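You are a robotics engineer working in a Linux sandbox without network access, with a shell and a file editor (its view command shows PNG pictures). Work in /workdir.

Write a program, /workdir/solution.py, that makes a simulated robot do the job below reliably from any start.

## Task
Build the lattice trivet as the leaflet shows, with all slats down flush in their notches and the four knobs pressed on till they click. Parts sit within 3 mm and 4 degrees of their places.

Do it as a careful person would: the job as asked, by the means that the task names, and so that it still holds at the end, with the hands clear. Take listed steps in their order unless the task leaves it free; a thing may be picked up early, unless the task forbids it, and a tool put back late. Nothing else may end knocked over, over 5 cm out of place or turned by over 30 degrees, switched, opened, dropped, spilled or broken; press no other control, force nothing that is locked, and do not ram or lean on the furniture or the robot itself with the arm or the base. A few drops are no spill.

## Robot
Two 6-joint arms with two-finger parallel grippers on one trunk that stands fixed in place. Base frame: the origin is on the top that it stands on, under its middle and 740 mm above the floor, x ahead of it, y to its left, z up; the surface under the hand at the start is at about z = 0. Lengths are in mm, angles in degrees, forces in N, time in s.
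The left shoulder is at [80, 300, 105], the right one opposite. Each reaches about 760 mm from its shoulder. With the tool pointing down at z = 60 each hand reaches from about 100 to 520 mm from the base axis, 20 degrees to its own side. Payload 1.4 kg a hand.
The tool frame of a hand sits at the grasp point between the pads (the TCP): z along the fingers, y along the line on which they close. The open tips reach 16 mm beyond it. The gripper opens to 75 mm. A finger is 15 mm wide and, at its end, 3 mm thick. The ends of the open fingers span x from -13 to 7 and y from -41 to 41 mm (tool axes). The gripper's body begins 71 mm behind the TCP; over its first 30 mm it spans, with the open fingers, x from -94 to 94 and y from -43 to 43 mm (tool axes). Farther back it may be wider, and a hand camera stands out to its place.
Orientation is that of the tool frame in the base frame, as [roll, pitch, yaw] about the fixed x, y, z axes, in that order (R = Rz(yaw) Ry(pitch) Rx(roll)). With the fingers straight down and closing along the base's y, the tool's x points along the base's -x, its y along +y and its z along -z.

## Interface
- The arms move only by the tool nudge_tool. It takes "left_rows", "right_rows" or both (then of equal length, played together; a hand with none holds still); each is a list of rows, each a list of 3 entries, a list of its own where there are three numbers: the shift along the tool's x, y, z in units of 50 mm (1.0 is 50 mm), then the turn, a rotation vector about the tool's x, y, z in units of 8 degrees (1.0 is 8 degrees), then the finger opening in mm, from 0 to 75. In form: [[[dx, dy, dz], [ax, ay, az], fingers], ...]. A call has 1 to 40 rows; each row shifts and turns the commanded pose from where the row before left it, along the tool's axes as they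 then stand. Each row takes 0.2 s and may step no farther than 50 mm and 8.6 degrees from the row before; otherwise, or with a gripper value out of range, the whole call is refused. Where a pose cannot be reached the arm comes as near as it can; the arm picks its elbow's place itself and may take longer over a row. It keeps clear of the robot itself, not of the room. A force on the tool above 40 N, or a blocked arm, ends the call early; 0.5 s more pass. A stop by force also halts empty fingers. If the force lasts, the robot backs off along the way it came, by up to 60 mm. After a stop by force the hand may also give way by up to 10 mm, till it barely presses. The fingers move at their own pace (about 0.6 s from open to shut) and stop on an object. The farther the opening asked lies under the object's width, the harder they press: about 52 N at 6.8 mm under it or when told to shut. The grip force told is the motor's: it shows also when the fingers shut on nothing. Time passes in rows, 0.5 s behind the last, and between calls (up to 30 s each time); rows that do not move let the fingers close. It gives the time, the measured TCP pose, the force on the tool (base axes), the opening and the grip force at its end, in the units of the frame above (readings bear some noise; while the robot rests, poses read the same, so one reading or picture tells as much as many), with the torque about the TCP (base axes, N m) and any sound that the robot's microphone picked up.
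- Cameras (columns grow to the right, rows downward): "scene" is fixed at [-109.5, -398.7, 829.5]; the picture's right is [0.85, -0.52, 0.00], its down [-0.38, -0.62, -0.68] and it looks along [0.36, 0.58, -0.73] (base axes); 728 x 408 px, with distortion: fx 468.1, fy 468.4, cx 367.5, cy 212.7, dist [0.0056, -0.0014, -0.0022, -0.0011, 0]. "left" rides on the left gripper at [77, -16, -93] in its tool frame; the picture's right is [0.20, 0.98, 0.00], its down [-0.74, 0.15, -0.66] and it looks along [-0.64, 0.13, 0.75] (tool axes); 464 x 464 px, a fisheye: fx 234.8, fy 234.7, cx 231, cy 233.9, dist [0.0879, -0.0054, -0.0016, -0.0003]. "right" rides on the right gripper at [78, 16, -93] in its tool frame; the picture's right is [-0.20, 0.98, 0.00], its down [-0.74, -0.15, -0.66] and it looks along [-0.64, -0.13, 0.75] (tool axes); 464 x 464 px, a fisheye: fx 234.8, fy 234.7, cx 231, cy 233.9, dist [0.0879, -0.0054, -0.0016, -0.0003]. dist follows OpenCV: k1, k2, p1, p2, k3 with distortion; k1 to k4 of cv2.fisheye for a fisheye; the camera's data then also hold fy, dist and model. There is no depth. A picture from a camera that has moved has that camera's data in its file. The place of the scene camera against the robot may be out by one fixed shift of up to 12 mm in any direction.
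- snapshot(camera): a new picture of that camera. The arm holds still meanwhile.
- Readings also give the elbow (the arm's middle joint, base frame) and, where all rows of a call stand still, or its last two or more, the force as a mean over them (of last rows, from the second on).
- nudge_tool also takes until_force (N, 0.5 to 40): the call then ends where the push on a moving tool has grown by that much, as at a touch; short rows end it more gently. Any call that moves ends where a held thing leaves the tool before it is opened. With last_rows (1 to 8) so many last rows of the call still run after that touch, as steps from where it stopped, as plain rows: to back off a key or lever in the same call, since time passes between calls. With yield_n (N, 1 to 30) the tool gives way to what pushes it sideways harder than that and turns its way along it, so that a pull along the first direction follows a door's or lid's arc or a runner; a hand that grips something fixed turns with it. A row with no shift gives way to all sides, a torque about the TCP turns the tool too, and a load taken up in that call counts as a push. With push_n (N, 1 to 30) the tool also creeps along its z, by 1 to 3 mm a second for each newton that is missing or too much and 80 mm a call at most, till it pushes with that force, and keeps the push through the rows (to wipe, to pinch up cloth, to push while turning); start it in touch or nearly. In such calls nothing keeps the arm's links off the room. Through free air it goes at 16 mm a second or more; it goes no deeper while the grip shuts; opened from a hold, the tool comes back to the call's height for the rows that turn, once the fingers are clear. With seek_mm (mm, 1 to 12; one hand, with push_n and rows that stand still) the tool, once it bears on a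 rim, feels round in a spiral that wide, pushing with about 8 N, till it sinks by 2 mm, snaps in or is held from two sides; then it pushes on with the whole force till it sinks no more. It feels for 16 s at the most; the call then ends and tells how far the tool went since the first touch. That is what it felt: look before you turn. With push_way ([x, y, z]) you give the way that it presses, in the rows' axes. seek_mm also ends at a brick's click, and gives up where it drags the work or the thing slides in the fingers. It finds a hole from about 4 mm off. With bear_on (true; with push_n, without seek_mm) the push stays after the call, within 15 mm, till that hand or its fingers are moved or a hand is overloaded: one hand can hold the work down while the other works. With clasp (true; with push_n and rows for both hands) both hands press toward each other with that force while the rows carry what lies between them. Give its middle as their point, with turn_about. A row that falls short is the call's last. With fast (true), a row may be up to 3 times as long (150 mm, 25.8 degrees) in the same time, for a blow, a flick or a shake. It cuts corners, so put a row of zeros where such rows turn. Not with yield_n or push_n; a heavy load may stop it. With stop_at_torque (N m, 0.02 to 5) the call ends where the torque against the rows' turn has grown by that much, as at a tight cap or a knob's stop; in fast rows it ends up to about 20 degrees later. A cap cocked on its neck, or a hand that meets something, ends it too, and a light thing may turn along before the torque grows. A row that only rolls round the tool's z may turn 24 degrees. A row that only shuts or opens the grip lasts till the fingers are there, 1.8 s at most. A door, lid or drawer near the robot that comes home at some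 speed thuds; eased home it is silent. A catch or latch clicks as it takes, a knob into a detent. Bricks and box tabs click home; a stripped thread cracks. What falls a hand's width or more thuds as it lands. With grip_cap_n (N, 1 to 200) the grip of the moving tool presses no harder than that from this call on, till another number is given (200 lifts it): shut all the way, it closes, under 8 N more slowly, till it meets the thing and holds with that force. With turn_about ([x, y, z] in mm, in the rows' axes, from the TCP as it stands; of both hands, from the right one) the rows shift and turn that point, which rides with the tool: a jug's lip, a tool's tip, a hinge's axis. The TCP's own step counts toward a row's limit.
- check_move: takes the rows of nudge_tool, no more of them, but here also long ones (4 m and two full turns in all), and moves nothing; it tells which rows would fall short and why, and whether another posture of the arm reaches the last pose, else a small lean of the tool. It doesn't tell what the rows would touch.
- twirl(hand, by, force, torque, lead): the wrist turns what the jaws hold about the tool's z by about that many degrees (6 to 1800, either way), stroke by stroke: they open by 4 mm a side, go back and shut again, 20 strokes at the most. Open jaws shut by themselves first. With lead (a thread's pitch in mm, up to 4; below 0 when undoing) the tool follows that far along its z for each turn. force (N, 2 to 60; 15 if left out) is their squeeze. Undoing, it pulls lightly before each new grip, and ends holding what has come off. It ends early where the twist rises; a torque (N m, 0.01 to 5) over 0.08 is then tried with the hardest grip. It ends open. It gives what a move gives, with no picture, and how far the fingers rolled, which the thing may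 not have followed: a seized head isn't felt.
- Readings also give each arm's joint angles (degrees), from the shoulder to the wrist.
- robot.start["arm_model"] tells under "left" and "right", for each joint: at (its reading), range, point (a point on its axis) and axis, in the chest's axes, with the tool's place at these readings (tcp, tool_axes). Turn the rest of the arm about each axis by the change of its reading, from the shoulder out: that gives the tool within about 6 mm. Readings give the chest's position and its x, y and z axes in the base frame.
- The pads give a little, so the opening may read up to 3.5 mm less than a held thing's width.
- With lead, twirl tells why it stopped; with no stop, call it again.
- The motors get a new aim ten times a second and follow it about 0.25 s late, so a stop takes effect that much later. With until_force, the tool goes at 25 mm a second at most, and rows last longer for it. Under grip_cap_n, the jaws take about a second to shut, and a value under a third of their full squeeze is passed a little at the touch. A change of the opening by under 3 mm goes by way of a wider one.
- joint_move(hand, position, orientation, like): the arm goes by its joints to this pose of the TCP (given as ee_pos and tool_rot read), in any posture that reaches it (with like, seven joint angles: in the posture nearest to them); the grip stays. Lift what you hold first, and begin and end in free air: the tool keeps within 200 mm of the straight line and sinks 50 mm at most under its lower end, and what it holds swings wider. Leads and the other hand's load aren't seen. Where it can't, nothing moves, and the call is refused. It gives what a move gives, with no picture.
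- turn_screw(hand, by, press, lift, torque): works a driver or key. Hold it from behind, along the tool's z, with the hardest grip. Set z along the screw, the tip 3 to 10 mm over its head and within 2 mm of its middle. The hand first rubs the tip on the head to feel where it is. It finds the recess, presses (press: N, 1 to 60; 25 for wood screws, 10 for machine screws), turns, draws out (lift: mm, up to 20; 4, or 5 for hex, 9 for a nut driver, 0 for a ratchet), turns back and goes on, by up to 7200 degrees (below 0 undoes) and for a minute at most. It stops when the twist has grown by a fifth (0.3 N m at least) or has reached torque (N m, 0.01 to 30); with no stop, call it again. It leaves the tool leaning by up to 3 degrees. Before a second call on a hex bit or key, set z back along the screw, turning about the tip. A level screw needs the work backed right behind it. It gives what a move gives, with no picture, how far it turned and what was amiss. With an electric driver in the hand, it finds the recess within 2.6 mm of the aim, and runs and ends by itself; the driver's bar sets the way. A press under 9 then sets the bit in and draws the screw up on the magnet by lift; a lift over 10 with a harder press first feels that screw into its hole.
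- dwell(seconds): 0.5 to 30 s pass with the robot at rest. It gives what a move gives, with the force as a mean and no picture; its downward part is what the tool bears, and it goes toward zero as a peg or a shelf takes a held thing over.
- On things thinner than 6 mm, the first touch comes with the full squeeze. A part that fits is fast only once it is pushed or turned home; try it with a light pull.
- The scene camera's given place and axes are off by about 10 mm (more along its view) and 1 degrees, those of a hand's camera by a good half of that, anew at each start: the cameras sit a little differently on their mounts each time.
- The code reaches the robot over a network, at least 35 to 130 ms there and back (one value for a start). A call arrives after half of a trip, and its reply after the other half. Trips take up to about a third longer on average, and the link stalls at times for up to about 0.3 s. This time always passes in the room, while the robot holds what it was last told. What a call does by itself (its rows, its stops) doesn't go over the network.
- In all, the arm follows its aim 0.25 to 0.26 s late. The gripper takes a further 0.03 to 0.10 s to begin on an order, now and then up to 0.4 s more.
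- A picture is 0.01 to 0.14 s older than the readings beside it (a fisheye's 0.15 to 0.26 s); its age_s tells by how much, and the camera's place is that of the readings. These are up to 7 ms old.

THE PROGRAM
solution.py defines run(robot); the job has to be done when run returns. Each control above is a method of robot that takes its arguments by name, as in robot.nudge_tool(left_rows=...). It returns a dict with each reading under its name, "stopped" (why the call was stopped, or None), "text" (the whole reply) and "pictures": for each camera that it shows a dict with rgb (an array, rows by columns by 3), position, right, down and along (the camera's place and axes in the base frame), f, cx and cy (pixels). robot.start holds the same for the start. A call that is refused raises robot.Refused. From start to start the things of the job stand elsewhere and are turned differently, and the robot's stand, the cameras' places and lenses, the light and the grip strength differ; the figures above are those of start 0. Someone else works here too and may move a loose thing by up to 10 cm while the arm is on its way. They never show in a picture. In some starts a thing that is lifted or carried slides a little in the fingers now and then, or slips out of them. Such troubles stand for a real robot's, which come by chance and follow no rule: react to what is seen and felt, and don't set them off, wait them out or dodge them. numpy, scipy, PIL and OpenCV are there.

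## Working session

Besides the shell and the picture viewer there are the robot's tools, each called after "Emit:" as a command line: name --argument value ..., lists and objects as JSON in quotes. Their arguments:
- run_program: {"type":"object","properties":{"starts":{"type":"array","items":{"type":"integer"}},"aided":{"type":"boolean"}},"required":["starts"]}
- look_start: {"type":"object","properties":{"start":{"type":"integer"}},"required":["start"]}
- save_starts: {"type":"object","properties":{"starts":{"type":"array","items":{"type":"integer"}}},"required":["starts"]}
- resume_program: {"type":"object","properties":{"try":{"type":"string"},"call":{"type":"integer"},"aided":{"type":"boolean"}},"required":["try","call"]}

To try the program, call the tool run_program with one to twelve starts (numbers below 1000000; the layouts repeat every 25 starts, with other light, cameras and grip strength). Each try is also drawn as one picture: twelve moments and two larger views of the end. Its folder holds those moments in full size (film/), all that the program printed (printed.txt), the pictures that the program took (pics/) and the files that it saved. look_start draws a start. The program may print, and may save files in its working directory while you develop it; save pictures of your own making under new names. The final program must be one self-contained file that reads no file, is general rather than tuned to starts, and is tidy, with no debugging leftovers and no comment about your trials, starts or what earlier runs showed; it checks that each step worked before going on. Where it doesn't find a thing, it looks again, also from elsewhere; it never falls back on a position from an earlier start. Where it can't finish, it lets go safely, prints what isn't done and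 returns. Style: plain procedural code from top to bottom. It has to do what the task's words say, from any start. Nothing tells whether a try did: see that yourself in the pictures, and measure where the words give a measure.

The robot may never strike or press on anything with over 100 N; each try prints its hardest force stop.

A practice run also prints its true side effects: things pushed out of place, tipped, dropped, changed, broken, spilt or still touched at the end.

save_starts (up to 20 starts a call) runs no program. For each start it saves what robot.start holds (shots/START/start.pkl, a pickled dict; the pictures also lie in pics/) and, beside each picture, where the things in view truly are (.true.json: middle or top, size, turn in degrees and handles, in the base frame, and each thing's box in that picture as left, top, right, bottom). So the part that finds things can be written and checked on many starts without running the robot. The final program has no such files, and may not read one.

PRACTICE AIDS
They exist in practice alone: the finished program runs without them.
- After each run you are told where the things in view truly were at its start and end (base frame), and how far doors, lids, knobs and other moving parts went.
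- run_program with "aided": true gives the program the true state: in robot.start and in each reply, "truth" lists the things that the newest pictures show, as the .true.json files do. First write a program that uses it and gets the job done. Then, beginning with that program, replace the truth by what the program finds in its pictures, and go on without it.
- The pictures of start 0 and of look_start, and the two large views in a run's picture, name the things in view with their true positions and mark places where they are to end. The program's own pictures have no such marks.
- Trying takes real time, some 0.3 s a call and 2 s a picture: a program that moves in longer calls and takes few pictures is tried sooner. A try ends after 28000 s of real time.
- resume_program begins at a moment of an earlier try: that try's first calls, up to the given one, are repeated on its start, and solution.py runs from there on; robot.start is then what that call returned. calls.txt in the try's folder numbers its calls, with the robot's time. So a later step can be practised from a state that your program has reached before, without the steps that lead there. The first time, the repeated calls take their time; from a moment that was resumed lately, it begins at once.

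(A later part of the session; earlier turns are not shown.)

```bash
cd /workdir; cat dev/p2_arm.py dev/p3_see.py
```

```text
# ---------------------------------------------------------------- arm model

JOINTS = [0, 1, 3, 4, 5, 6]
HOME = np.array([0., 0, 90, 0, 90, 0])
FOLDED = np.array([0., -30, 75, 80, 90, 0])
TIP = 16
FINGER_Z = np.array([16., 8, -4, -12, -25, -50])
FINGER_THICKNESS = np.array([2.5, 4.1, 6.1, 7.8, 13.2, 23.6])
FINGER_FRONT = 7
FINGER_BACK = np.array([-3.9, -11.4, -21, -26, -35, -55])
CAMERA_PLACE = {'left': [77, -16, -93], 'right': [77, 16, -93]}
BASE_PLATE = np.array([[-38, -100, 0], [38, 100, 20]])


def make_arm(robot, name):
    """The arm's model, restated for the posture HOME, in which all its axes lie along those of the base."""
    start = robot.start
    model, chest = start['arm_model'][name], np.array(start['chest position'])
    given = {'home': np.array(model['at'])[JOINTS], 'point': np.array(model['point'])[JOINTS] + chest,
             'axis': np.array(model['axis'])[JOINTS], 'tool': pose_of_axes(model['tcp'] + chest, model['tool_axes'])}
    moves = links(given, HOME)
    points, tool = apply(moves, given['point'][:, None])[:, 0], tool_pose(given, HOME)
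    points[:, 1] = tool[1, 3] = points[0, 1]
    points[5, 2] = points[3, 2]
    arm = {'robot': robot, 'name': name, 'home': HOME, 'range': np.array(model['range'])[JOINTS], 'point': points,
           'axis': np.round(moves[:, :3, :3] @ given['axis'][..., None])[..., 0], 'tool': pose(tool[:3, 3], [0, 90, 0]),
           'errors': np.zeros(9), 'lag': np.array([[.5, .7, .9, .7, .7, .7]] * 2),
           'known': False, 'tours': 0, 'opening': 75, 'load': None}
    take_reading(arm, start)
    arm['aim'] = arm['read']
    arm['goal'] = arm['q']
    arm['camera'] = arm['given camera'] = inv(arm['read']) @ given_camera(start['pictures'][name])
    return arm


def given_camera(picture):
    return pose_of_axes(picture['position'], [picture['right'], picture['down'], picture['along']])


def links(arm, q):
    """How each link has moved from the posture in which the model is given."""
    moves = pose(arm['point'], (q - arm['home'])[..., None] * arm['axis']) @ pose(-arm['point'])
    for i in range(1, 6):
        moves[..., i, :, :] = moves[..., i - 1, :, :] @ moves[..., i, :, :]
    return moves


def tool_pose(arm, q):
    return links(arm, q)[..., 5, :, :] @ arm['tool']


def jacobian(arm, q):
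    """How the tool shifts and turns for a degree of each joint."""
    moves = links(arm, q)
    tcp = (moves[..., 5, :, :] @ arm['tool'])[..., None, :3, 3]
    axes = (moves[..., :3, :3] @ arm['axis'][..., None])[..., 0]
    points = apply(moves, arm['point'][:, None])[..., 0, :]
    return np.swapaxes(np.concatenate([np.radians(np.cross(axes, tcp - points)), axes], -1), -1, -2)


def bearing(arm, point):
    offset = point[..., :2] - arm['point'][0, :2]
    return np.degrees(np.arctan2(offset[..., 1], offset[..., 0]))


def distance(arm, point):
    return norm(point[..., :2] - arm['point'][0, :2], axis=-1)


def solve(arm, T):
    """The joint angles for tool pose T, and by how many degrees they keep off their ends (below 0: out of reach).

    Points in the arm's upright plane are complex numbers: outwards and upwards.
    """
    foot, shoulder, elbow, bend = arm['point'][:4] @ [1, 0, 1j]
    upper, fore, hand = elbow - shoulder, bend - elbow, arm['point'][4, 0] - bend.real
    moved = T @ inv(arm['tool'])
    wrist = apply(moved, arm['point'][3:4] + [hand, 0, 0])[..., 0, :]
    azimuth = bearing(arm, wrist)
    M = (pose(turn=-azimuth[..., None] * [0, 0, 1]) @ moved)[..., :3, :3]
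    pitch, yaw = np.arctan2(-M[..., 2, 0], M[..., 0, 0]), np.arcsin(M[..., 1, 0].clip(-1, 1))
    span = foot.real + distance(arm, wrist) + 1j * wrist[..., 2] - hand * np.exp(-1j * pitch) - shoulder
    fold = np.arccos(np.clip((abs(span) ** 2 - abs(upper) ** 2 - abs(fore) ** 2) / 2 / abs(upper * fore), -1, 1))
    fold = fold - np.angle(upper / fore)
    lift = np.angle((upper + fore * np.exp(-1j * fold)) / span)
    turns = [np.radians(azimuth), lift, fold, pitch - lift - fold, yaw, np.arctan2(-M[..., 1, 2], M[..., 1, 1])]
    q = HOME + wrap(np.degrees(np.stack(turns, -1))) * arm['axis'].sum(1)
    spare = np.minimum(q - arm['range'][:, 0], arm['range'][:, 1] - q).min(-1)
    return q, np.minimum(spare, (abs(upper) + abs(fore) - abs(span)) / 2)


def joint_errors(arm, q, errors=None):
    """True minus read joint angles: a fixed offset each, and sag that grows with the lever."""
    errors = arm['errors'] if errors is None else errors
    lever = jacobian(arm, q)[..., 2, :] / 5
    return errors[:6] + np.r_[0, errors[6:], 0, 0] * lever


def take_reading(arm, reply):
    name = arm['name']
    turn = Rotation.from_euler('xyz', reply[name + '_tool_rot'], degrees=True)
    arm['read'] = pose(reply[name + '_ee_pos'], np.degrees(turn.as_rotvec()))
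    arm['read q'] = solve(arm, arm['read'])[0]
    arm['q'] = arm['read q'] + joint_errors(arm, arm['read q'])
    arm['pose'] = tool_pose(arm, arm['q'])
    arm['width'] = reply[name + '_grip_width']


def motor_angles(arm, q):
    return q - joint_errors(arm, q - joint_errors(arm, q))


def polar_pose(arm, azimuth, radius, height, roll=0, lean=0):
    """A tool pose given from the arm's own axis; a lean points the fingers outwards."""
    azimuth, radius, height, roll, lean = np.broadcast_arrays(azimuth, radius, height, roll, lean)
    nil = 0 * azimuth
    return (pose(arm['point'][0] * [1, 1, 0], np.stack([nil, nil, azimuth], -1))
            @ pose(np.stack([radius, nil, height], -1), np.stack([nil, -lean, nil], -1))
            @ pose(turn=np.stack([nil, nil, roll], -1)) @ DOWN)


# ---------------------------------------------------------------- shapes

def notched_bar(length, width, height, notches, floor):
    """Edges and solid boxes (low corner, high corner) of a bar along x whose notches open upwards."""
    half, lip = NOTCH_WIDTH / 2, height - CHAMFER
    outline = [(-length / 2, 0), (-length / 2, height)]
    for x in notches:
        outline += [(x - half - CHAMFER, height), (x - half, lip), (x - half, floor),
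                    (x + half, floor), (x + half, lip), (x + half + CHAMFER, height)]
    outline += [(length / 2, height), (length / 2, 0)]
    edges = []
    for (x0, z0), (x1, z1) in zip(outline, outline[1:] + outline[:1]):
        edges += [[[x0, y, z0], [x1, y, z1]] for y in (-width / 2, width / 2)]
        edges += [[[x0, -width / 2, z0], [x0, width / 2, z0]]] * (z0 != lip)
    teeth = zip([-length / 2, *(notches + half)], [*(notches - half), length / 2])
    boxes = [[[a, -width / 2, 0], [b, width / 2, height]] for a, b in teeth]
    return {'edges': np.array(edges), 'boxes': np.array(boxes + [[[-length / 2, -width / 2, 0], [length / 2, width / 2, floor]]])}


def placed(shape, T):
    """The shape at pose T, which turns it by right angles only."""
    return {'edges': apply(T, shape['edges']), 'boxes': np.sort(apply(T, shape['boxes']), axis=1)}


def joined(shapes):
    return {key: np.concatenate([shape[key] for shape in shapes]) for key in ('edges', 'boxes')}


def frame_shape():
    side = notched_bar(FRAME_LENGTH, RAIL_WIDTH, RAIL_HEIGHT, SHORT_SLOTS, SEAT_HEIGHT)
    end = notched_bar(FRAME_WIDTH - 2 * RAIL_WIDTH, RAIL_WIDTH, RAIL_HEIGHT, LONG_SLOTS, SEAT_HEIGHT)
    return joined([placed(side, level(0, y, 0)) for y in (SIDE_RAIL, -SIDE_RAIL)]
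                  + [placed(end, level(x, 0, 90)) for x in (END_RAIL, -END_RAIL)])


def finger_lines(opening, side):
    """The front outer edge and the back inner edge of a finger, in the tool's axes."""
    front = np.column_stack([0 * FINGER_Z + FINGER_FRONT, side * (opening / 2 + FINGER_THICKNESS), FINGER_Z])
    return front, np.column_stack([FINGER_BACK, 0 * FINGER_Z + side * opening / 2, FINGER_Z])


def finger_shape(opening):
    lines = [line for side in (-1, 1) for line in finger_lines(opening, side)]
    edges = [[a, b] for line in lines for a, b in zip(line[:4], line[1:5])]
    return {'edges': np.array(edges), 'boxes': np.zeros((0, 2, 3))}


FRAME = frame_shape()
SHORT_SLAT = placed(notched_bar(LENGTH['pale'], SLAT_WIDTH, SLAT_HEIGHT, LONG_SLOTS, SLAT_HEIGHT / 2),
                    pose([0, 0, SLAT_HEIGHT], [180, 0, 0]))
SHAPES = {'long': notched_bar(LENGTH['long'], SLAT_WIDTH, SLAT_HEIGHT, SHORT_SLOTS, SLAT_HEIGHT / 2),
          'pale': SHORT_SLAT, 'red': SHORT_SLAT}


def edge_points(edges, spacing):
    """Points along the edges, with the direction of the edge at each."""
    points, ways = [], []
    for a, b in edges:
        length = norm(b - a)
        count = int((length - 2) / spacing) + 1 if length > 3 else 0
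        points += [a + (b - a) * (1 + (i + .5) / count * (length - 2)) / length for i in range(count)]
        ways += [(b - a) / length] * count
    return np.array(points), np.array(ways)


def hidden(points, eye, boxes):
    sight = (eye - points + 1e-9)[:, None]
    a, b = (boxes[:, 0] + .15 - points[:, None]) / sight, (boxes[:, 1] - .15 - points[:, None]) / sight
    enter, leave = np.minimum(a, b).max(2), np.maximum(a, b).min(2)
    return ((leave > enter) & (leave > 0) & (enter < 1)).any(1)


# ---------------------------------------------------------------- pictures

# log(red / green) and log(blue / green) against those of the table, and the spread of the first
COLOURS = {'table': (0, 0, .07), 'knob': (.08, .25, .07), 'pale': (.23, -.1, .06),
           'frame': (.41, -.27, .08), 'long': (.37, .07, .08), 'red': (.82, -.02, .16)}
CHANNEL = {name: i for i, name in enumerate(COLOURS)}


def project(view, points):
    """Pixels of points given in the camera's axes."""
    k = view['dist']
    if view['model'] == 'fisheye':
        radius = norm(points[..., :2], axis=-1, keepdims=True) + 1e-9
        angle = np.minimum(np.arctan2(radius, points[..., 2:]), 1.6)
        flat = points[..., :2] / radius * angle * np.polyval([*k[3::-1], 1], angle ** 2)
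    else:
        flat = points[..., :2] / np.maximum(points[..., 2:], 1)
        square = np.minimum((flat ** 2).sum(-1, keepdims=True), 2)
        tangential = np.array([k[3], k[2]])
        flat = flat * (np.polyval([k[4], k[1], k[0], 1], square) + 2 * flat @ tangential[:, None]) + square * tangential
    return flat * [view['f'], view['fy']] + [view['cx'], view['cy']]


def look_up(image, pixels):
    flat = pixels.reshape(-1, 2).astype(np.float32)
    rows = np.resize(flat, (len(flat) // 1024 + 1, 1024, 2))
    values = cv2.remap(image, rows, None, cv2.INTER_LINEAR, borderValue=0).reshape((-1,) + image.shape[2:])
    return values[:len(flat)].reshape(pixels.shape[:-1] + image.shape[2:])


def blurred(image, sigma):
    return cv2.GaussianBlur(image.astype(np.float32), (0, 0), sigma)


def open_pixels(view, camera=None, opening=0):
    """1 where a picture shows the room, 0 at its rim and where it shows the camera's own hand."""
    mask = np.zeros(view['rgb'].shape[:2], np.uint8)
    mask[3:-3, 3:-3] = 1
    if camera is not None:
        rows, columns = np.indices(mask.shape)
        mask[np.hypot(columns - view['cx'], rows - view['cy']) > 1.1 * view['f']] = 0
        body = [[FINGER_FRONT, y * way, z] for z, way in ((-46, 1), (-250, -1)) for y in range(-90, 91, 10)]
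        outlines = [np.round(project(view, apply(inv(camera), body))).astype(np.int32)]
        for side in (-1, 1):
            corners = np.vstack([*finger_lines(opening, side), [[FINGER_FRONT, side * opening / 2, TIP]]])
            outlines.append(cv2.convexHull(np.round(project(view, apply(inv(camera), corners))).astype(np.int32)))
        for outline in outlines:
            cv2.fillPoly(mask, [outline], 0)
            cv2.polylines(mask, [outline], True, 0, 5)
    return mask.astype(np.float32)


def colour_classes(view):
    """For each pixel, how well it matches each of COLOURS, and how much brighter it is than the table."""
    light = np.log(blurred(view['rgb'], .6) + 4)
    hue = light[..., ::2] - light[..., 1:2]
    table = (view['open'] > 0) & (hue[..., 0] < .2) & (hue[..., 1] < -.1) & (light[..., 1] > 3.5)
    if table.sum() < 200:
        return np.zeros(hue.shape[:2] + (len(COLOURS),), np.float32), light[..., 1] * 0
    table &= hue[..., 1] < np.percentile(hue[table][:, 1], 15) + .1
    hue = hue - np.median(hue[table], 0)
    misses = [(((hue - middle) / [across, .1]) ** 2).sum(-1) / 2 for *middle, across in COLOURS.values()]
    match = np.exp(-np.stack(misses, -1)) * view['open'][..., None]
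    return (match / (match.sum(-1, keepdims=True) + .02)).astype(np.float32), light[..., 1] - np.median(light[..., 1][table])


def pixels_and_normals(view, T, points, ways):
    pixels = project(view, apply(T, points))
    along = project(view, apply(T, points + ways)) - pixels
    length = norm(along, axis=-1, keepdims=True) + 1e-9
    return pixels, along[..., ::-1] * [-1, 1] / length, length[..., 0]


def nearest_edges(image, pixels, normals, reach):
    """How far along each normal the best colour edge lies, and how strong it is."""
    offsets = np.arange(-reach - 1, reach + 1.01, .5)
    profile = look_up(image, pixels[:, None] + normals[:, None] * offsets[:, None])
    slope = norm(profile[:, 2:] - profile[:, :-2], axis=2)
    before, here, after = slope[:, :-2], slope[:, 1:-1], slope[:, 2:]
    offsets = offsets[2:-2]
    peaks = here * (here >= before) * (here >= after)
    best = np.arange(len(pixels)), np.argmax(peaks * np.exp(-(offsets / reach) ** 2), 1)
    fine = (before[best] - after[best]) / (before[best] - 2 * here[best] + after[best] - 1e-9)
    return offsets[best[1]] + np.clip(fine, -2, 2) / 4, peaks[best]


def crowded(pixels, normals):
    """Which points of an outline have another edge running so close by that the picture can't tell the two apart."""
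    away, near = KDTree(pixels).query(pixels, 8)
    across, alike = (abs((vectors * normals[:, None]).sum(-1)) for vectors in (pixels[near] - pixels[:, None], normals[near]))
    return ((away < 7) & (across > np.maximum(.5, away / 4)) & (across < 4) & (alike > .9)).any(1)


def fit_outline(view, outline, T, spread, reaches=(4, 3, 2, 1.5, 1.5)):
    """Draws an outline onto the picture's edges, starting at pose T in the camera's axes.

    outline(eye) gives the points that are in sight and their directions. spread tells how far the pose may be off
    along and about its own axes. Returns the pose and how many points, and which share of them, lie on an edge.
    """
    image, change = blurred(view['rgb'], .6), np.zeros(6)
    for reach in reaches:
        now = T @ pose(change[:3], change[3:])
        points, ways = outline(inv(now)[:3, 3])
        pixels, normals, length = pixels_and_normals(view, now, points, ways)
        usable = (look_up(view['open'], pixels) > .99) & (length > .2)
        if usable.sum() < 8:
            return now, 0, 0
        points, pixels, normals = points[usable], pixels[usable], normals[usable]
        offsets, strength = nearest_edges(image, pixels, normals, reach)
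        weights = np.clip((strength - 4) / 16, 0, 1) * np.where(crowded(pixels, normals), .02, 1)
        probes = change + np.eye(6) * .01
        moved = project(view, apply(T @ pose(probes[:, :3], probes[:, 3:]), points))
        J, step = ((moved - pixels) * normals).sum(-1).T / .01, np.zeros(6)
        prior = np.diag(1 / np.square(spread))
        for _ in range(6):
            trust = weights / (1 + ((J @ step - offsets) / (reach / 4)) ** 2)
            step = np.linalg.solve((J.T * trust) @ J + prior, (J.T * trust) @ offsets - prior @ change)
        change = change + step
    hits = (abs(J @ step - offsets) < .7) & (strength > 5.6)
    return T @ pose(change[:3], change[3:]), hits.sum(), hits.mean()


def outline_of(shape, cover=None, spacing=2):
    """The outline of a shape for fit_outline; cover is a further shape that hides parts of it."""
    points, ways = edge_points(shape['edges'], spacing)
    boxes = joined([shape, cover])['boxes'] if cover else shape['boxes']

    @cache
    def in_sight(*eye):
        seen = ~hidden(points, np.array(eye), boxes)
        return points[seen], ways[seen]
    return lambda eye: in_sight(*np.round(eye / 2) * 2)


def ball_outline(eye):
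    """The outline of a knob for fit_outline."""
    sight = eye - [0, 0, KNOB_RADIUS]
    ahead, sine = sight / norm(sight), KNOB_RADIUS / norm(sight)
    across = np.cross(ahead, [0, 1, 0]) / norm(np.cross(ahead, [0, 1, 0]))
    angles = np.linspace(0, 2 * np.pi, 72, endpoint=False)[:, None]
    spokes = np.cos(angles) * across + np.sin(angles) * np.cross(ahead, across)
    return KNOB_RADIUS * (spokes * np.sqrt(1 - sine ** 2) + ahead * sine + [0, 0, 1]), np.cross(ahead, spokes)


def part_outline(kind, cover=None):
    return ball_outline if kind == 'knob' else outline_of(SHAPES[kind], cover)


def best_on_edges(view, outline, poses):
    """The one of these poses at which an outline lies best on the picture's edges."""
    points, ways = outline(inv(poses).mean(0)[:3, 3])
    shown = np.flatnonzero(look_up(view['open'], project(view, apply(poses.mean(0), points))) > .99)
    some = np.random.default_rng(0).permutation(shown)[:160]
    pixels, normals, _ = pixels_and_normals(view, poses, points[some], ways[some])
    image = blurred(np.log(view['rgb'] + 8.), 1)
    steps = norm(look_up(image, pixels + 1.5 * normals) - look_up(image, pixels - 1.5 * normals), axis=-1)
    return poses[np.argmax((np.sqrt(steps) * look_up(view['open'], pixels)).sum(1))]


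def locate(view, outline, T, changes, spread):
    """fit_outline from T, or from one of these changes to it if that does clearly better."""
    other = best_on_edges(view, outline, T @ pose(changes[:, :3], changes[:, 3:]))
    first, second = fit_outline(view, outline, T, spread), fit_outline(view, outline, other, spread)
    return second if second[1] > 1.04 * first[1] else first


def search(score, spread, rounds=15, count=300):
    """The six numbers that score best, found by drawing ever closer around the best of each round."""
    random = np.random.default_rng(0)
    mean, cover = np.zeros(6), np.diag(np.square(spread, dtype=float))
    for done in range(rounds):
        draws = random.multivariate_normal(mean, cover, count)
        best = draws[np.argsort(-score(draws, done / rounds))[:count // 10]]
        cover = .7 * (best - mean).T @ (best - mean) / len(best) + .3 * cover
        mean = best.mean(0)
    return mean


def camera_on_hand(arm, views):
    """Where the hand's camera truly sits, from the open fingers, which stay put while the room goes by."""
    view = dict(views[0], rgb=np.mean([view['rgb'] for view in views], 0))
    view['open'] = open_pixels(view)
    outline = outline_of(finger_shape(75), spacing=1)
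    shifts = grid(np.arange(-20, 21, 1.3), np.arange(-13, 14, 1.3), np.arange(-22, 21, 2))
    T = best_on_edges(view, outline_of(finger_shape(75), spacing=4), inv(arm['given camera']) @ pose(shifts))
    T, _, share = fit_outline(view, outline, T, [5, 5, 5, .6, .6, .6], (3, 2, 2, 1.5, 1.5))
    return inv(T), share
```

```bash
cd /workdir; cat dev/p4_move.py dev/p5_find.py
```

```text
# ---------------------------------------------------------------- moving

def rows_for(arm, aims):
    steps = gap(inv(np.concatenate([[arm['aim']], aims[:-1]])) @ aims).round(5)
    return [[list(step[:3] / 50), list(step[3:] / 8), float(arm['opening'])] for step in steps]


def send(arm, angles, **options):
    """Plays one row for each set of motor angles."""
    aims = tool_pose(arm, np.array(angles))
    rows = rows_for(arm, aims)
    for first in range(0, len(rows), 40):
        reply = arm['robot'].nudge_tool(**{arm['name'] + '_rows': rows[first:first + 40]}, **options)
        arm['aim'] = aims[first:first + 40][-1]
        take_reading(arm, reply)
        if reply['stopped']:
            arm['goal'] = arm['q']
            anchor(arm)
            raise Trouble('the move was stopped: %s' % reply['stopped'])
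    return reply


def anchor(arm):
    """Rows are relative, so their errors add up: this ties the robot's aim to the arm's goal again."""
    angles = motor_angles(arm, arm['goal'])
    arm['aim'] = tool_pose(arm, angles)
    with suppress(arm['robot'].Refused):
        take_reading(arm, arm['robot'].joint_move(
            hand=arm['name'], position=list(arm['aim'][:3, 3]), like=list(np.insert(angles, 2, 0)),
            orientation=list(Rotation.from_matrix(arm['aim'][:3, :3]).as_euler('xyz', degrees=True))))


def follow(arm, path, free=True):
    """Runs through true joint angles, leading each joint by the lag that its friction causes.

    A move through free air also teaches how large that lag is.
    """
    path = np.array(path)
    steps = np.diff(path, axis=0, prepend=[arm['goal']])
    way = np.clip(steps / .04, -1, 1)
    angles = motor_angles(arm, path)
    led = angles + way * np.where(way > 0, arm['lag'][0], arm['lag'][1])
    arm['goal'] = path[-1]
    reply = send(arm, [*led, led[-1], led[-1], led[-1], angles[-1]])
    if free:
        short = np.clip((angles[-1] - arm['read q']) * way[-1], -1, 1) * (abs(steps[-4:].sum(0)) > .6)
        arm['lag'] = np.clip(arm['lag'] + .35 * short * [way[-1] > 0, way[-1] < 0], -1, 2.5)
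    return reply


def swing(arm, a, b):
    """Joint angles for the rows of a move from a to b by the joints, if possible with the height changing evenly."""
    poses = tool_pose(arm, np.linspace(a, b, 12))
    steps = gap(poses[1:], poses[:-1])
    count = int(11 * max(norm(steps[:, :3], axis=1).max() / 40, norm(steps[:, 3:], axis=1).max() / 7)) + 5
    pace = np.minimum(1, np.minimum(np.arange(1, count + 1) / 3, np.arange(count, 0, -1) / 5))
    parts = np.cumsum(pace) / pace.sum()
    path = a + parts[:, None] * (b - a)
    between = tool_pose(arm, path)
    between[:, 2, 3] = np.interp(parts, [0, 1], poses[[0, -1], 2, 3])
    even, spare = solve(arm, between)
    return even if spare.min() >= 0 and abs(even - path).max() < 20 else path


def straight(arm, poses, pace=8):
    """Joint angles for the rows of straight moves through tool poses."""
    between = []
    for begin, end in pairwise(poses):
        way = gap(end, begin)
        parts = np.linspace(0, 1, int(max(norm(way[:3]) / pace, norm(way[3:]) / 3, 2)) + 2)[1:, None] * way
        between.append(pose(parts[:, :3] + begin[:3, 3], parts[:, 3:]) @ pose(turn=gap(begin)[3:]))
    path, spare = solve(arm, np.concatenate(between))
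    if spare.min() < -1:
        raise Trouble('a pose is out of reach')
    return path


def move(arm, poses, pace=8, free=True):
    return follow(arm, straight(arm, [tool_pose(arm, arm['goal']), *poses], pace), free)


def run_up(arm, T):
    """Arrives at tool pose T from above with every joint sliding, which stick and slip spoil least."""
    path = straight(arm, [tool_pose(arm, arm['goal']), T], 12)
    q = path[-1]
    J = jacobian(arm, q)
    ways = grid([1], [1], *[[-1, 1]] * 4) * [1.1, 1.1 + 6 / abs(J[2, 1]), 1.1, 1.1, 1.1, 1.1]
    moved = ways @ J.T
    way = ways[np.argmin(norm(moved[:, :2], axis=1) + 2 * norm(moved[:, 3:], axis=1) + moved[:, 2] / 2)]
    back = path - np.linspace(0, 1, len(path))[:, None].clip(.6) * way
    follow(arm, [*back, *np.linspace(q - way, q, 5)[1:]])


def set_fingers(arm, opening):
    arm['opening'] = opening
    send(arm, [motor_angles(arm, arm['goal'])] * 3)
# ---------------------------------------------------------------- finding things

CELL = 2.5
MAP = np.stack(np.meshgrid(np.arange(-100, 830, CELL), np.arange(-400, 800, CELL), 0, indexing='ij'), -1)[:, :, 0]
SHEET = pose(turn=[0, LEAFLET_LEAN, 0])
MAST_FOOT = np.array([[-50, -50, 0], [50, 50, 70]])
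LEAFLET_BOX = np.array([[0, -LEAFLET_WIDTH / 2, 0], [120, LEAFLET_WIDTH / 2, LEAFLET_HEIGHT]])


def make_view(picture, arm=None):
    view = dict(picture, pose=given_camera(picture), arm=arm)
    if arm:
        view['opening'], view['read q'] = arm['width'], arm['read q']
    develop(view)
    return view


def develop(view):
    """Works out what depends on the calibration."""
    arm = view['arm']
    view['open'] = open_pixels(view, arm['camera'], view['opening']) if arm else open_pixels(view)
    view['classes'], view['bright'] = colour_classes(view)
    if arm:
        view['pose'] = camera_pose(view, arm['errors'])


def camera_pose(view, errors):
    arm = view['arm']
    return tool_pose(arm, view['read q'] + joint_errors(arm, view['read q'], errors)) @ arm['camera']


def pixels_of(view, points):
    return project(view, apply(inv(view['pose']), points))


def find_leaflet(views):
    """The pose of the middle of the leaflet's lower edge, x pointing behind it: white inside its rim, not outside."""
    def rim(inset):
        half, top = LEAFLET_WIDTH / 2 - inset, LEAFLET_HEIGHT - inset
        return np.vstack([grid([0], np.linspace(-half, half, 9), [inset, top]),
                          grid([0], [-half, half], np.linspace(inset, top, 6)[1:-1])])

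    def score(places, margin):
        points = apply(SHEET, np.vstack([rim(margin), rim(-margin)]))
        sunk = points[:, 2] < 0
        points[sunk] = points[sunk] * [0, 1, 0] - [margin, 0, 0]
        points = apply(pose(places * [1, 1, 0], places * [0, 0, 1]), points)
        total = 0
        for view, white in zip(views, whites):
            inner, outer = np.split(look_up(blurred(white, margin / 8), pixels_of(view, points)), 2, 1)
            total = total + (inner - outer).sum(1)
        return total

    whites = [view['classes'][..., CHANNEL['knob']] * np.clip(view['bright'] * 4 + 1.2, 0, 1) for view in views]
    places = grid(np.arange(200, 760, 24), np.arange(-400, 700, 30), np.arange(-84, 85, 7))
    places = places[np.argsort(-score(places, 22))[:12]]
    places = (places[:, None] + grid(*[np.arange(-12, 13, 6)] * 2, np.arange(-4, 5, 2))).reshape(-1, 3)
    places = places[np.argmax(score(places, 10))] + grid(*[np.arange(-8, 9, 2)] * 2, np.arange(-3, 3.1, .75))
    return level(*places[np.argmax(score(places, 6))])


def add_to_map(cell, view, fresh=True):
    """Lays a view onto the map, which holds the colour classes as seen from above.

    A thing stands where its colour shows both low and high over the table. Steep views count most, and a fresh one
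    outweighs the older ones.
    """
    eye = view['pose'][:3, 3]
    weight = np.clip((eye[2] - SLAT_HEIGHT / 2) / norm(eye - MAP, axis=-1), 0, 1) ** 4
    seen = weight > 2e-3
    points, to_sheet = MAP[seen], inv(cell['leaflet'] @ SHEET)
    pixels = pixels_of(view, points + [[[0, 0, 6]], [[0, 0, 14]]])
    robot = [MAST_FOOT] + [BASE_PLATE + cell[name]['point'][0] * [1, 1, 0] for name in ('left', 'right')]
    clear = look_up(view['open'], pixels).min(0) > .99
    clear[clear] = ~(hidden(points[clear], eye, np.array(robot) + [[-6], [6]]) | hidden(
        apply(to_sheet, points[clear]), (to_sheet @ view['pose'])[:3, 3], LEAFLET_BOX[None] + [[-6], [6]]))
    seen[seen], pixels = clear, pixels[:, clear]
    both = look_up(view['classes'], pixels)
    both[..., CHANNEL['knob']] *= np.clip(look_up(view['bright'], pixels) * 2 + 2.4, 0, 1)
    classes = both.min(0)
    classes[:, CHANNEL['table']] = both[..., CHANNEL['table']].max(0)
    new, old = weight[seen][:, None], cell['weight'][seen]
    if fresh:
        old = np.minimum(old, np.maximum(.03, .4 - 2 * new))
    cell['map'][seen] = (old * cell['map'][seen] + new * classes) / (old + new)
    cell['weight'][seen] = old + new


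def redraw_map(cell, views, keep):
    """Lays views onto the map; what it showed before keeps no more than this weight."""
    cell['weight'] = np.minimum(cell['weight'], keep)
    for view in views:
        add_to_map(cell, view, False)


def footprint(T, half_length, half_width):
    """The cells of the map inside a rectangle."""
    local = apply(inv(level(*T[:2, 3], yaw_of(T))), MAP)
    return (abs(local[..., 0]) < half_length) & (abs(local[..., 1]) < half_width)


def paint(cell, kind, T, there):
    """Notes on the map that a part has been put at pose T, or taken from there."""
    half = LENGTH[kind] / 2
    cell['map'][footprint(T, half + 6, 17 if kind == 'knob' else 14)] = np.eye(len(COLOURS))[CHANNEL['table']]
    if there:
        cells = footprint(T, half, half if kind == 'knob' else SLAT_WIDTH / 2)
        cell['map'][cells], cell['weight'][cells] = np.eye(len(COLOURS))[CHANNEL[kind]], .4


def best_matches(plane, template, size, yaws):
    """For each cell of a map, the best match of template(along, across) and its yaw."""
    offsets = np.arange(-(size // CELL), size // CELL + 1) * CELL
    x, y = np.meshgrid(offsets, offsets, indexing='ij')
    best, best_yaw = np.full(plane.shape, -1.), np.zeros(plane.shape)
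    for yaw in yaws:
        c, s = np.cos(np.radians(yaw)), np.sin(np.radians(yaw))
        kernel = template(abs(c * x + s * y), abs(c * y - s * x))
        match = cv2.filter2D(plane, -1, kernel / kernel.clip(0).sum(), borderType=cv2.BORDER_REPLICATE)
        best_yaw[match > best] = yaw
        best = np.maximum(best, match)
    return best, best_yaw


def find_frame(cell):
    """Notes where the map shows the frame; of its two like ends, the one that was its front stays so."""
    def rails(along, across):
        outward = np.maximum(along - END_RAIL, across - SIDE_RAIL)
        return 1.5 * (abs(outward) < 10) - .5 * (abs(outward) < 28)

    before = 0 if cell['frame'] is None else yaw_of(cell['frame'])
    match, yaws = best_matches(cell['map'][..., CHANNEL['frame']], rails, 190, before + np.arange(-88, 90, 4))
    best = np.unravel_index(np.argmax(match), match.shape)
    cell['frame'] = level(*MAP[best][:2], yaws[best])


def table_top(cell):
    """The cells of the map that lie well within the table's edges."""
    _, labels, stats, _ = cv2.connectedComponentsWithStats((cell['map'][..., CHANNEL['table']] > .7).astype(np.uint8))
    bare = (labels > 0) & (stats[labels, cv2.CC_STAT_AREA] > 1500)
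    top = np.zeros(bare.shape, np.uint8)
    if bare.any():
        cv2.fillConvexPoly(top, cv2.convexHull(cv2.findNonZero(bare.astype(np.uint8))), 1)
    return cv2.erode(top, np.ones((13, 13))) > 0


def find_parts(cell, kind):
    """The loose parts of a kind that the map shows, the plainest first."""
    half = LENGTH[kind] / 2

    def slat(along, across):
        return 1.5 * (along < half) * (across < 6) - .5 * (along < half + 15) * (across < 16)

    def knob(along, across):
        return 1.15 * (np.hypot(along, across) < 9) - .15 * (np.hypot(along, across) < 30)

    plane = cell['map'][..., CHANNEL[kind]] - .3 * cell['map'][..., CHANNEL['table']]
    if kind == 'long':
        plane = plane + .5 * cell['map'][..., CHANNEL['frame']]
    plane[footprint(cell['frame'], FRAME_LENGTH / 2 + 3, FRAME_WIDTH / 2 + 3) | ~table_top(cell)] = -.3
    left, top, width, height = cv2.boundingRect((blurred(plane, 1) > .4).astype(np.uint8))
    window = np.s_[max(top - 8, 0):top + height + 8, max(left - 8, 0):left + width + 8]
    match, yaws = np.zeros((2,) + plane.shape)
    search_for = (knob, 30, [0]) if kind == 'knob' else (slat, half + 20, np.arange(0, 180, 2.5))
    match[window], yaws[window] = best_matches(plane[window], *search_for)
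    match[blurred(cell['map'][..., CHANNEL['table']], 35 / CELL) < .2] = 0
    for dud in cell['duds']:
        match[footprint(dud, 25, 15)] = 0
    parts = []
    while match.max() > .4 and len(parts) < COUNT[kind] + 2:
        best = np.unravel_index(np.argmax(match), match.shape)
        T = level(*MAP[best][:2], yaws[best])
        spine = apply(T, grid(np.linspace(-half, half, 20), [0], [0]))
        if all(np.mean(norm(spine[:, None] - part['spine'], axis=2).min(1) < 14) < .25 for part in parts):
            parts.append({'kind': kind, 'pose': T, 'match': match[best], 'spine': spine})
        match[footprint(T, half * .6 + 14, 16)] = 0
    return parts


def list_parts(cell):
    """Notes the loose parts that are left, of each kind no more than there can be."""
    cell['parts'] = []
    for kind, count in COUNT.items():
        count -= sum(built == kind for built, _ in cell['built'])
        cell['parts'] += find_parts(cell, kind)[:count] if count else []


def fit_colour(view, kind, T, spread, pivot):
    """Moves a pose in the camera's axes, along and about the pivot's axes, until the thing covers its colour."""
    eye = inv(T)[:3, 3]
    if kind == 'knob':
        ball, ways = ball_outline(eye)
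        rim = ball - [0, 0, KNOB_RADIUS]
        inside, outside = np.vstack([ball - rim * .08, ball - rim * .4]), np.vstack([ball + rim * .08, ball + rim * .3])
    else:
        boxes = (FRAME if kind == 'frame' else SHAPES[kind])['boxes']
        far, top = boxes[:, 1].max(0), boxes[:, 1, 2].max() - .5
        step = (4, 4) if kind == 'frame' else (2, 1.5)
        points = grid(*[np.arange(-far[i] - 14.3, far[i] + 15, step[i]) for i in (0, 1)], [top])
        covered = hidden(eye + (points - eye) * eye[2] / (eye[2] - top), eye, boxes)
        inside = points[((points[:, None] > boxes[:, 0]) & (points[:, None] < boxes[:, 1])).all(2).any(1)]
        outside = points[~covered & ((abs(points[:, :2]) > far[:2] - RAIL_WIDTH - 15).any(1))]
    points, weights = apply(inv(pivot) @ T, np.vstack([inside, outside])), np.r_[[1] * len(inside), [-.5] * len(outside)]
    colour = 2 * view['classes'][..., CHANNEL[kind]] - view['open']
    planes = [blurred(colour, sigma) for sigma in (4, 2.5, 1.2)]
    some = np.random.default_rng(0).permutation(len(points))[:400]

    def score(draws, progress):
        moved = apply(pivot @ pose(draws[:, :3], draws[:, 3:]), points[some])
        return look_up(planes[int(progress * 3)], project(view, moved)) @ weights[some]
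    change = search(score, spread, count=35 * np.count_nonzero(spread))
    return pivot @ pose(change[:3], change[3:]) @ inv(pivot) @ T


def fit_ends(view, kind, T):
    """Shifts a slat's pose in the camera's axes along the slat, until it ends where its colour ends."""
    if kind == 'knob':
        return T
    half, eye = LENGTH[kind] / 2, inv(T)[:3, 3]
    x, shifts = np.arange(-half - 60, half + 60), np.arange(-45, 46)
    pixels = project(view, apply(T, grid(x, [-2, 0, 2], [SLAT_HEIGHT]))).reshape(-1, 3, 2)
    colour, shown = (look_up(plane, pixels).mean(1) for plane in (view['classes'][..., CHANNEL[kind]], view['open']))
    usual = colour[abs(x) < half].sum() / (shown[abs(x) < half].sum() + 1e-6)
    tops = shifts[:, None] + [-half, half]
    ends = np.hstack([tops, tops + (eye[0] - tops) * SLAT_HEIGHT / eye[2]])
    covered = (x > ends.min(1, keepdims=True)) & (x < ends.max(1, keepdims=True))
    score = covered @ (np.minimum(colour, usual) - usual * shown / 2) - usual * (.1 * abs(shifts) + .003 * shifts ** 2)
    return T @ pose([shifts[np.argmax(score)], 0, 0])


def colour_share(view, kind, T):
    """Which share of a thing's top shows its colour, and which share of that top is in the picture."""
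    if kind == 'knob':
        points = (ball_outline(inv(T)[:3, 3])[0] + [0, 0, KNOB_RADIUS]) / 2
    else:
        boxes = (FRAME if kind == 'frame' else SHAPES[kind])['boxes']
        tops = boxes[boxes[:, 1, 2] == boxes[:, 1, 2].max()]
        points = np.vstack([low + (high - low) * grid(np.linspace(.15, .85, max(3, int(high[0] - low[0]) // 6)), [.3, .7], [1])
                            for low, high in tops])
    pixels = project(view, apply(T, points))
    seen = look_up(view['open'], pixels)
    return look_up(view['classes'][..., CHANNEL[kind]], pixels).sum() / (seen.sum() + 1e-6), seen.mean()


def measure(view, kind, T, doubt):
    """The pose of a loose part in a picture, or None if it isn't near T, which may be off by about doubt."""
    rough, fine = [doubt, doubt * .7, 0, 0, 0, doubt / 3], [3, 3, 2, .5, .5, 1]
    if kind == 'knob':
        rough, fine = [doubt, doubt, doubt / 2, 0, 0, 0], [3, 3, 2.5, .001, .001, .001]
    T = inv(view['pose']) @ T
    T, hits, share = fit_outline(view, part_outline(kind), fit_ends(view, kind, fit_colour(view, kind, T, rough, T)), fine)
    colour, seen = colour_share(view, kind, T)
    good = hits > 12 and share > .35 and colour > .4 and seen > .15
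    return view['pose'] @ T if good else None


def trivet_shape(cell):
    return joined([FRAME] + [placed(SHAPES[kind], place) for kind, place in cell['built'] if kind != 'knob'])


def calibrate(cell, arm, views, doubt):
    """Fits the arm's joint errors to views of the resting frame, whose place is known within doubt, and gives that place."""
    seen, outline = [], outline_of(trivet_shape(cell), spacing=3)
    for view in views:
        T = inv(view['pose']) @ cell['frame']
        if look_up(view['open'], project(view, apply(T, FRAME['edges'][:, 0]))).mean() > .4:
            T = fit_colour(view, 'frame', T, [8, 8, 8, 3, 3, 3], np.eye(4))
            T, hits, share = fit_outline(view, outline, T, [9, 9, 9, 3, 3, 3])
            if share > .45 and hits > 200:
                seen.append((view, T))
    if len(seen) < 2:
        raise Lost('the %s camera does not show the frame' % arm['name'])

    def misses(x):
        place = cell['frame'] @ level(*x[9:])
        gaps = [gap(camera_pose(view, x[:9]), place @ inv(T)) * [1, 1, 1, 3, 3, 3] for view, T in seen]
        return np.concatenate([*gaps, x[:9] / [1, 2, 2, 2, 2, 2, 1.5, 1.5, 1.5], x[9:] / doubt])
    best = least_squares(misses, np.r_[arm['errors'], 0, 0, 0], loss='soft_l1', f_scale=2)
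    angles = motor_angles(arm, arm['goal'])
    arm['errors'] = best.x[:9]
    arm['goal'] = angles + joint_errors(arm, angles)
    for view in views:
        view['pose'] = camera_pose(view, arm['errors'])
    return cell['frame'] @ level(*best.x[9:])
```

```bash
cd /workdir; cat dev/p6_plan.py
```

```text
# ---------------------------------------------------------------- keeping clear

def hand_points(arm, opening):
    """Points on the fingers, the gripper's body and the camera, in the tool's axes."""
    fingers = [np.column_stack([x, side * y, FINGER_Z]) for side in (-1, 1)
               for x in (0 * FINGER_Z + FINGER_FRONT, FINGER_BACK)
               for y in (0 * FINGER_Z + opening / 2, FINGER_THICKNESS + opening / 2)]
    camera = grid(*[[-14, 14]] * 3) @ arm['given camera'][:3, :3].T + CAMERA_PLACE[arm['name']]
    body = grid([-94, -60, -25, 7], [-43, 0, 43], [-71, -101])
    return np.vstack([*fingers, camera, body, [[50, 0, -125], [25, 0, -150]]])


def spheres(arm, q, opening, load=None):
    """Middles and radii of spheres that cover the hand, its load, the wrist and the forearm."""
    points = hand_points(arm, opening)
    if load:
        half = LENGTH[load['kind']] / 2
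        points = np.vstack([points, apply(load['pose'], grid(np.linspace(-half, half, 11), [-6, 6], [0, SLAT_HEIGHT]))])
    moves = links(arm, q)
    motor = arm['point'][4] + np.array([[-35], [-5], [25]]) * arm['axis'][4]
    middles = [apply(moves[..., 5, :, :] @ arm['tool'], points), apply(moves[..., 3, :, :], motor),
               apply(moves[..., 2, :, :], np.linspace(arm['point'][2], arm['point'][3], 6))]
    return np.concatenate(middles, -2), np.r_[[0] * len(points), [35] * 3, [40] * 6]


def other_arm(cell, arm):
    return cell['right' if arm is cell['left'] else 'left']


def tall_boxes(cell, arm):
    """What stands around, each as a pose, a box's low and high corner and the distance to keep from it.

    While one arm works, the other one is folded.
    """
    other = other_arm(cell, arm)
    upright = [(np.eye(4), 20, 62), (np.eye(4), 900, 36), (pose(other['point'][0] * [1, 1, 0]), 400, 75)]
    return ([(cell['leaflet'] @ SHEET, *LEAFLET_BOX, 8), (tool_pose(other, FOLDED), [-94, -61, -260], [94, 61, TIP], 20)]
            + [(foot, [0, 0, 0], [0, 0, height], radius) for foot, height, radius in upright])


def low_boxes(cell, parts, margin, frame=True):
    """The same for the table and what lies on it."""
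    boxes = [(np.eye(4), [-2000, -2000, -100], [2000, 2000, 0], margin)]
    boxes += [(pose(cell[name]['point'][0] * [1, 1, 0]), *BASE_PLATE, margin) for name in ('left', 'right')]
    if frame:
        boxes += [(cell['frame'], [-FRAME_LENGTH / 2, -FRAME_WIDTH / 2, 0],
                   [FRAME_LENGTH / 2, FRAME_WIDTH / 2, trivet_height(cell)], margin)]
    for part in parts:
        half = LENGTH[part['kind']] / 2
        if part['kind'] == 'knob':
            boxes += [(part['pose'], [0, 0, half], [0, 0, half], half + margin)]
        else:
            boxes += [(part['pose'], [-half, -SLAT_WIDTH / 2, 0], [half, SLAT_WIDTH / 2, SLAT_HEIGHT], margin)]
    return boxes


def trivet_height(cell):
    return RAIL_HEIGHT + (2 * KNOB_RADIUS if any(kind == 'knob' for kind, _ in cell['built']) else PIN_HEIGHT)


def carry_height(cell):
    """How high the underside of a part is carried."""
    return trivet_height(cell) + 14


def clearance(arm, q, opening, boxes, load=None):
    """For the arm's own shoulder and for each box, how much farther off the arm keeps than it has to."""
    middles, radii = spheres(arm, q, opening, load)
    middles = np.swapaxes(middles, -1, -2).copy()
    shoulder = pose(arm['point'][0] * [1, 1, 0], q[..., :1] * arm['axis'][0])
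    rooms = []
    for T, low, high, margin in [(shoulder, [-30, -20, 0], [50, 20, 150], 4), *boxes]:
        into = inv(T @ pose(np.add(high, low) / 2))
        beyond = abs(into[..., :3, :3] @ middles + into[..., :3, 3:]) - np.subtract(high, low)[:, None] / 2
        away = np.sqrt(np.square(beyond.clip(0)).sum(-2)) + beyond.max(-2).clip(None, 0)
        rooms.append((away - radii).min(-1) - margin)
    return np.stack(rooms, -1)


def in_reach(arm, path):
    """Whether the robot itself agrees to a path."""
    picked = np.unique(np.linspace(0, len(path) - 1, 40).round().astype(int))
    rows = rows_for(arm, tool_pose(arm, motor_angles(arm, path[picked])))
    return 'short' not in arm['robot'].check_move(**{arm['name'] + '_rows': rows})['text']


def travel(cell, arm, T, then=None):
    """Takes the tool to pose T, if need be by way of poses nearer to the arm's base. then must be in reach from there."""
    tall = tall_boxes(cell, arm)
    boxes = tall + low_boxes(cell, cell['parts'], 8, cell['frame'] is not None)
    stops, opening = [arm['goal'], solve(arm, T)[0]], max(arm['width'], arm['opening'])
    wanted = np.r_[20, [12] * len(tall), [0] * (len(boxes) - len(tall))]
    least = np.minimum(wanted, clearance(arm, np.array(stops), opening, boxes, arm['load']).min(0) - 2)
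    for end in tool_pose(arm, np.array(stops)):
        azimuth = bearing(arm, end[:3, 3])
        roll = wrap(yaw_of(end) + 180 - azimuth)
        vias = grid([azimuth, azimuth - 20, azimuth + 20], [215, 285], [end[2, 3], 125], [roll, roll / 2])
        near, spare = solve(arm, polar_pose(arm, *vias.T))
        stops += list(near[(spare > 2) & (clearance(arm, near, opening, boxes, arm['load']) >= least).all(-1)])

    @cache
    def leg(a, b):
        path = swing(arm, stops[a], stops[b])
        return path if (clearance(arm, path, opening, boxes, arm['load']) >= least).all() else None

    lengths = 25 + abs(np.array(stops)[:, None] - stops).max(-1)
    ways = [(0, *between, 1) for count in range(3) for between in permutations(range(2, len(stops)), count)]
    ways.sort(key=lambda way: lengths[way[:-1], way[1:]].sum())
    free = (way for way in ways if all(leg(*step) is not None for step in sorted(pairwise(way), key=min)))
    for way in islice(free, 8):
        path = np.vstack([leg(a, b) for a, b in pairwise(way)])
        if in_reach(arm, path if then is None else np.vstack([path, straight(arm, [T, then])])):
            return follow(arm, path)
    raise Trouble('there is no free way')


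# ---------------------------------------------------------------- choosing grips

GRIP_HEIGHT = {'long': 12.5, 'pale': 18, 'red': 18, 'knob': KNOB_RADIUS + 1}
GAPE = {'long': 28, 'pale': 28, 'red': 28, 'knob': 38}
RELAY_COST = 25


def raised(T, height):
    return pose([0, 0, height]) @ T


def grips_for(kind, final):
    """Tool poses in a part's axes, and what each costs. Only the final ones let the part be put into the frame."""
    leans, tilts, height = np.arange(-15, 16, 5), [0], GRIP_HEIGHT[kind]
    offsets = {'long': {-19: 0, 19: 6}, 'knob': {0: 0}}.get(kind, {-35: 0, 1: 5, 37: 10})
    if not final:
        leans, tilts, height = np.arange(-52, 21, 3 if kind == 'knob' else 8), np.arange(-24, 25, 8), KNOB_RADIUS + 1
        offsets = {'long': [-100, -57, -19, 19, 57, 100], 'knob': [0]}.get(kind, [-80, -40, 0, 40, 80])
        offsets = {x: abs(x) / 10 for x in offsets}
    x, lean, tilt = grid(list(offsets), leans, tilts).T
    nil, steep = 0 * x, np.clip(-lean / 45, 0, 1)
    pad = np.column_stack([-2.5 + 3.5 * steep, nil, 9 + 2.5 * steep])
    grips = (pose(np.column_stack([x, nil, nil + height]), np.column_stack([tilt, nil, nil])) @ DOWN
             @ pose(turn=np.column_stack([nil, lean, nil])) @ pose(-pad))
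    return grips, np.array([offsets[offset] for offset in x]) + abs(lean) / 2 + tilt ** 2 / 12


def between_pads(kind, T):
    """The pose that the pads leave to a part which lay at T in the tool's axes before they closed."""
    pad = apply(inv(T), [[0, 0, 9]])[0, 0]
    middle = pose([0, 0, KNOB_RADIUS] if kind == 'knob' else [pad, 0, SLAT_HEIGHT / 2])
    T = T @ middle
    turn = np.degrees(np.cross(T[:3, 1], [0, 1, 0])) * (kind != 'knob')
    return pose(T[:3, 3] * [1, 0, 1], turn) @ pose(turn=gap(T)[3:]) @ inv(middle)


def holds(cell, arm, kind, T, grips, low):
    """The ways to hold a part at pose T: for each grip the cost of the best one, and the part's pose that goes with it.

    A slat is the same after half a turn, and a knob after any.
    """
    turned = T @ pose(turn=grid([0], [0], np.arange(0, 360, 6 if kind == 'knob' else 180)))
    tools = turned[:, None] @ grips
    (q, over), spare = solve(arm, np.array([tools, raised(tools, carry_height(cell) - T[2, 3])]))
    spare = spare.min(0)
    costs, able = np.full(spare.shape, np.inf), spare > 2.5
    if able.any():
        q, over = q[able], over[able]
        room = clearance(arm, np.array([q, over]), GAPE[kind], tall_boxes(cell, arm)).min(0)
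        near = clearance(arm, q, GAPE[kind], low)[:, 1:].min(-1)
        cost = (12 - spare[able]).clip(0) + (35 - room[:, 0]).clip(0) + (20 - room[:, 1:].min(-1)).clip(0)
        cost += 2 * (2 - near).clip(0) + abs(q[:, 5]) / 40 + abs(over - arm['goal']).max(-1) / 60
        costs[able] = np.where((room.min(-1) < 0) | (near < -3), np.inf, cost)
    return costs.min(0), turned[costs.argmin(0)]


def best_grip(cell, arm, part, grips, costs):
    """The cheapest way to take a part, with costs added for the grips."""
    low = low_boxes(cell, [other for other in cell['parts'] if other is not part], 1, part['pose'][2, 3] < 4)
    cost, poses = holds(cell, arm, part['kind'], part['pose'], grips, low)
    best = np.argmin(cost + costs)
    return {'arm': arm, 'part': part, 'pose': poses[best], 'grip': grips[best], 'cost': (cost + costs)[best]}


def final_grips(cell, kind, place):
    """The grips with which a part can go to its place, and what they cost there."""
    grips, costs = grips_for(kind, True)
    return grips, costs + holds(cell, cell['left'], kind, cell['frame'] @ place, grips, low_boxes(cell, [], 1, False))[0]


def free_spots(cell, kind, near):
    """Poses for a part on bare table within easy reach, the nearest to a pose first."""
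    azimuth, radius, turn = grid(np.arange(-75, 106, 6), np.arange(200, 441, 40),
                                 [0] if kind == 'knob' else [0, -30, 30, -60, 60]).T
    spots = polar_pose(cell['left'], azimuth, radius, 0, turn) @ DOWN
    bare = (cell['map'][..., CHANNEL['table']] > .6) & ~footprint(cell['frame'], FRAME_LENGTH / 2, FRAME_WIDTH / 2)
    room = cv2.distanceTransform(bare.astype(np.uint8), cv2.DIST_L2, 3) * CELL
    spines = apply(spots, grid(np.linspace(-.5, .5, 11) * LENGTH[kind], [0], [0]))
    spots = spots[look_up(room, (spines - MAP[0, 0])[..., 1::-1] / CELL).min(1) > 24]
    return spots[np.argsort(norm(spots[:, :2, 3] - near[:2, 3], axis=1))]


def plan_put_down(cell, arm, load, place):
    """A spot for a held part from which the left hand can take it again for its place; None if there is none."""
    kind, grip = load['kind'], inv(load['pose'])
    grips, costs = final_grips(cell, kind, place)
    least, best = np.inf, None
    for spot in free_spots(cell, kind, arm['pose']):
        (cost,), (T,) = holds(cell, arm, kind, spot, grip[None], low_boxes(cell, cell['parts'], 1))
        if cost < least:
            again = best_grip(cell, cell['left'], {'kind': kind, 'pose': spot}, grips, costs - min(costs.min(), 1e3))
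            if cost + min(again['cost'], 100) < least:
                least, best = cost + min(again['cost'], 100), T
        if least < 20:
            break
    return best


def plan_fetch(cell, kind, place):
    """Which part to take, with which arm and grip. A part that lies badly has to be laid elsewhere first."""
    def plans_for(arm, grips, costs, final):
        return [dict(best_grip(cell, arm, part, grips, costs + 40 * max(.8 - part['match'], 0)), final=final)
                for part in cell['parts'] if part['kind'] == kind]

    grips, costs = final_grips(cell, kind, place)
    plans = plans_for(cell['left'], grips, costs - min(costs.min(), 1e3), True)
    if not any(plan['cost'] < RELAY_COST for plan in plans):
        grips, costs = grips_for(kind, False)
        plans += plans_for(cell['left'], grips, costs + RELAY_COST, False)
        plans += plans_for(cell['right'], grips, costs + RELAY_COST + 8, False)
    for plan in sorted(plans, key=lambda plan: plan['cost']):
        load = {'kind': kind, 'pose': between_pads(kind, inv(plan['grip']))}
        if plan['cost'] < np.inf and (plan['final'] or plan_put_down(cell, plan['arm'], load, place) is not None):
            return plan
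    raise Lost('no %s part is in sight and within reach' % kind)
```

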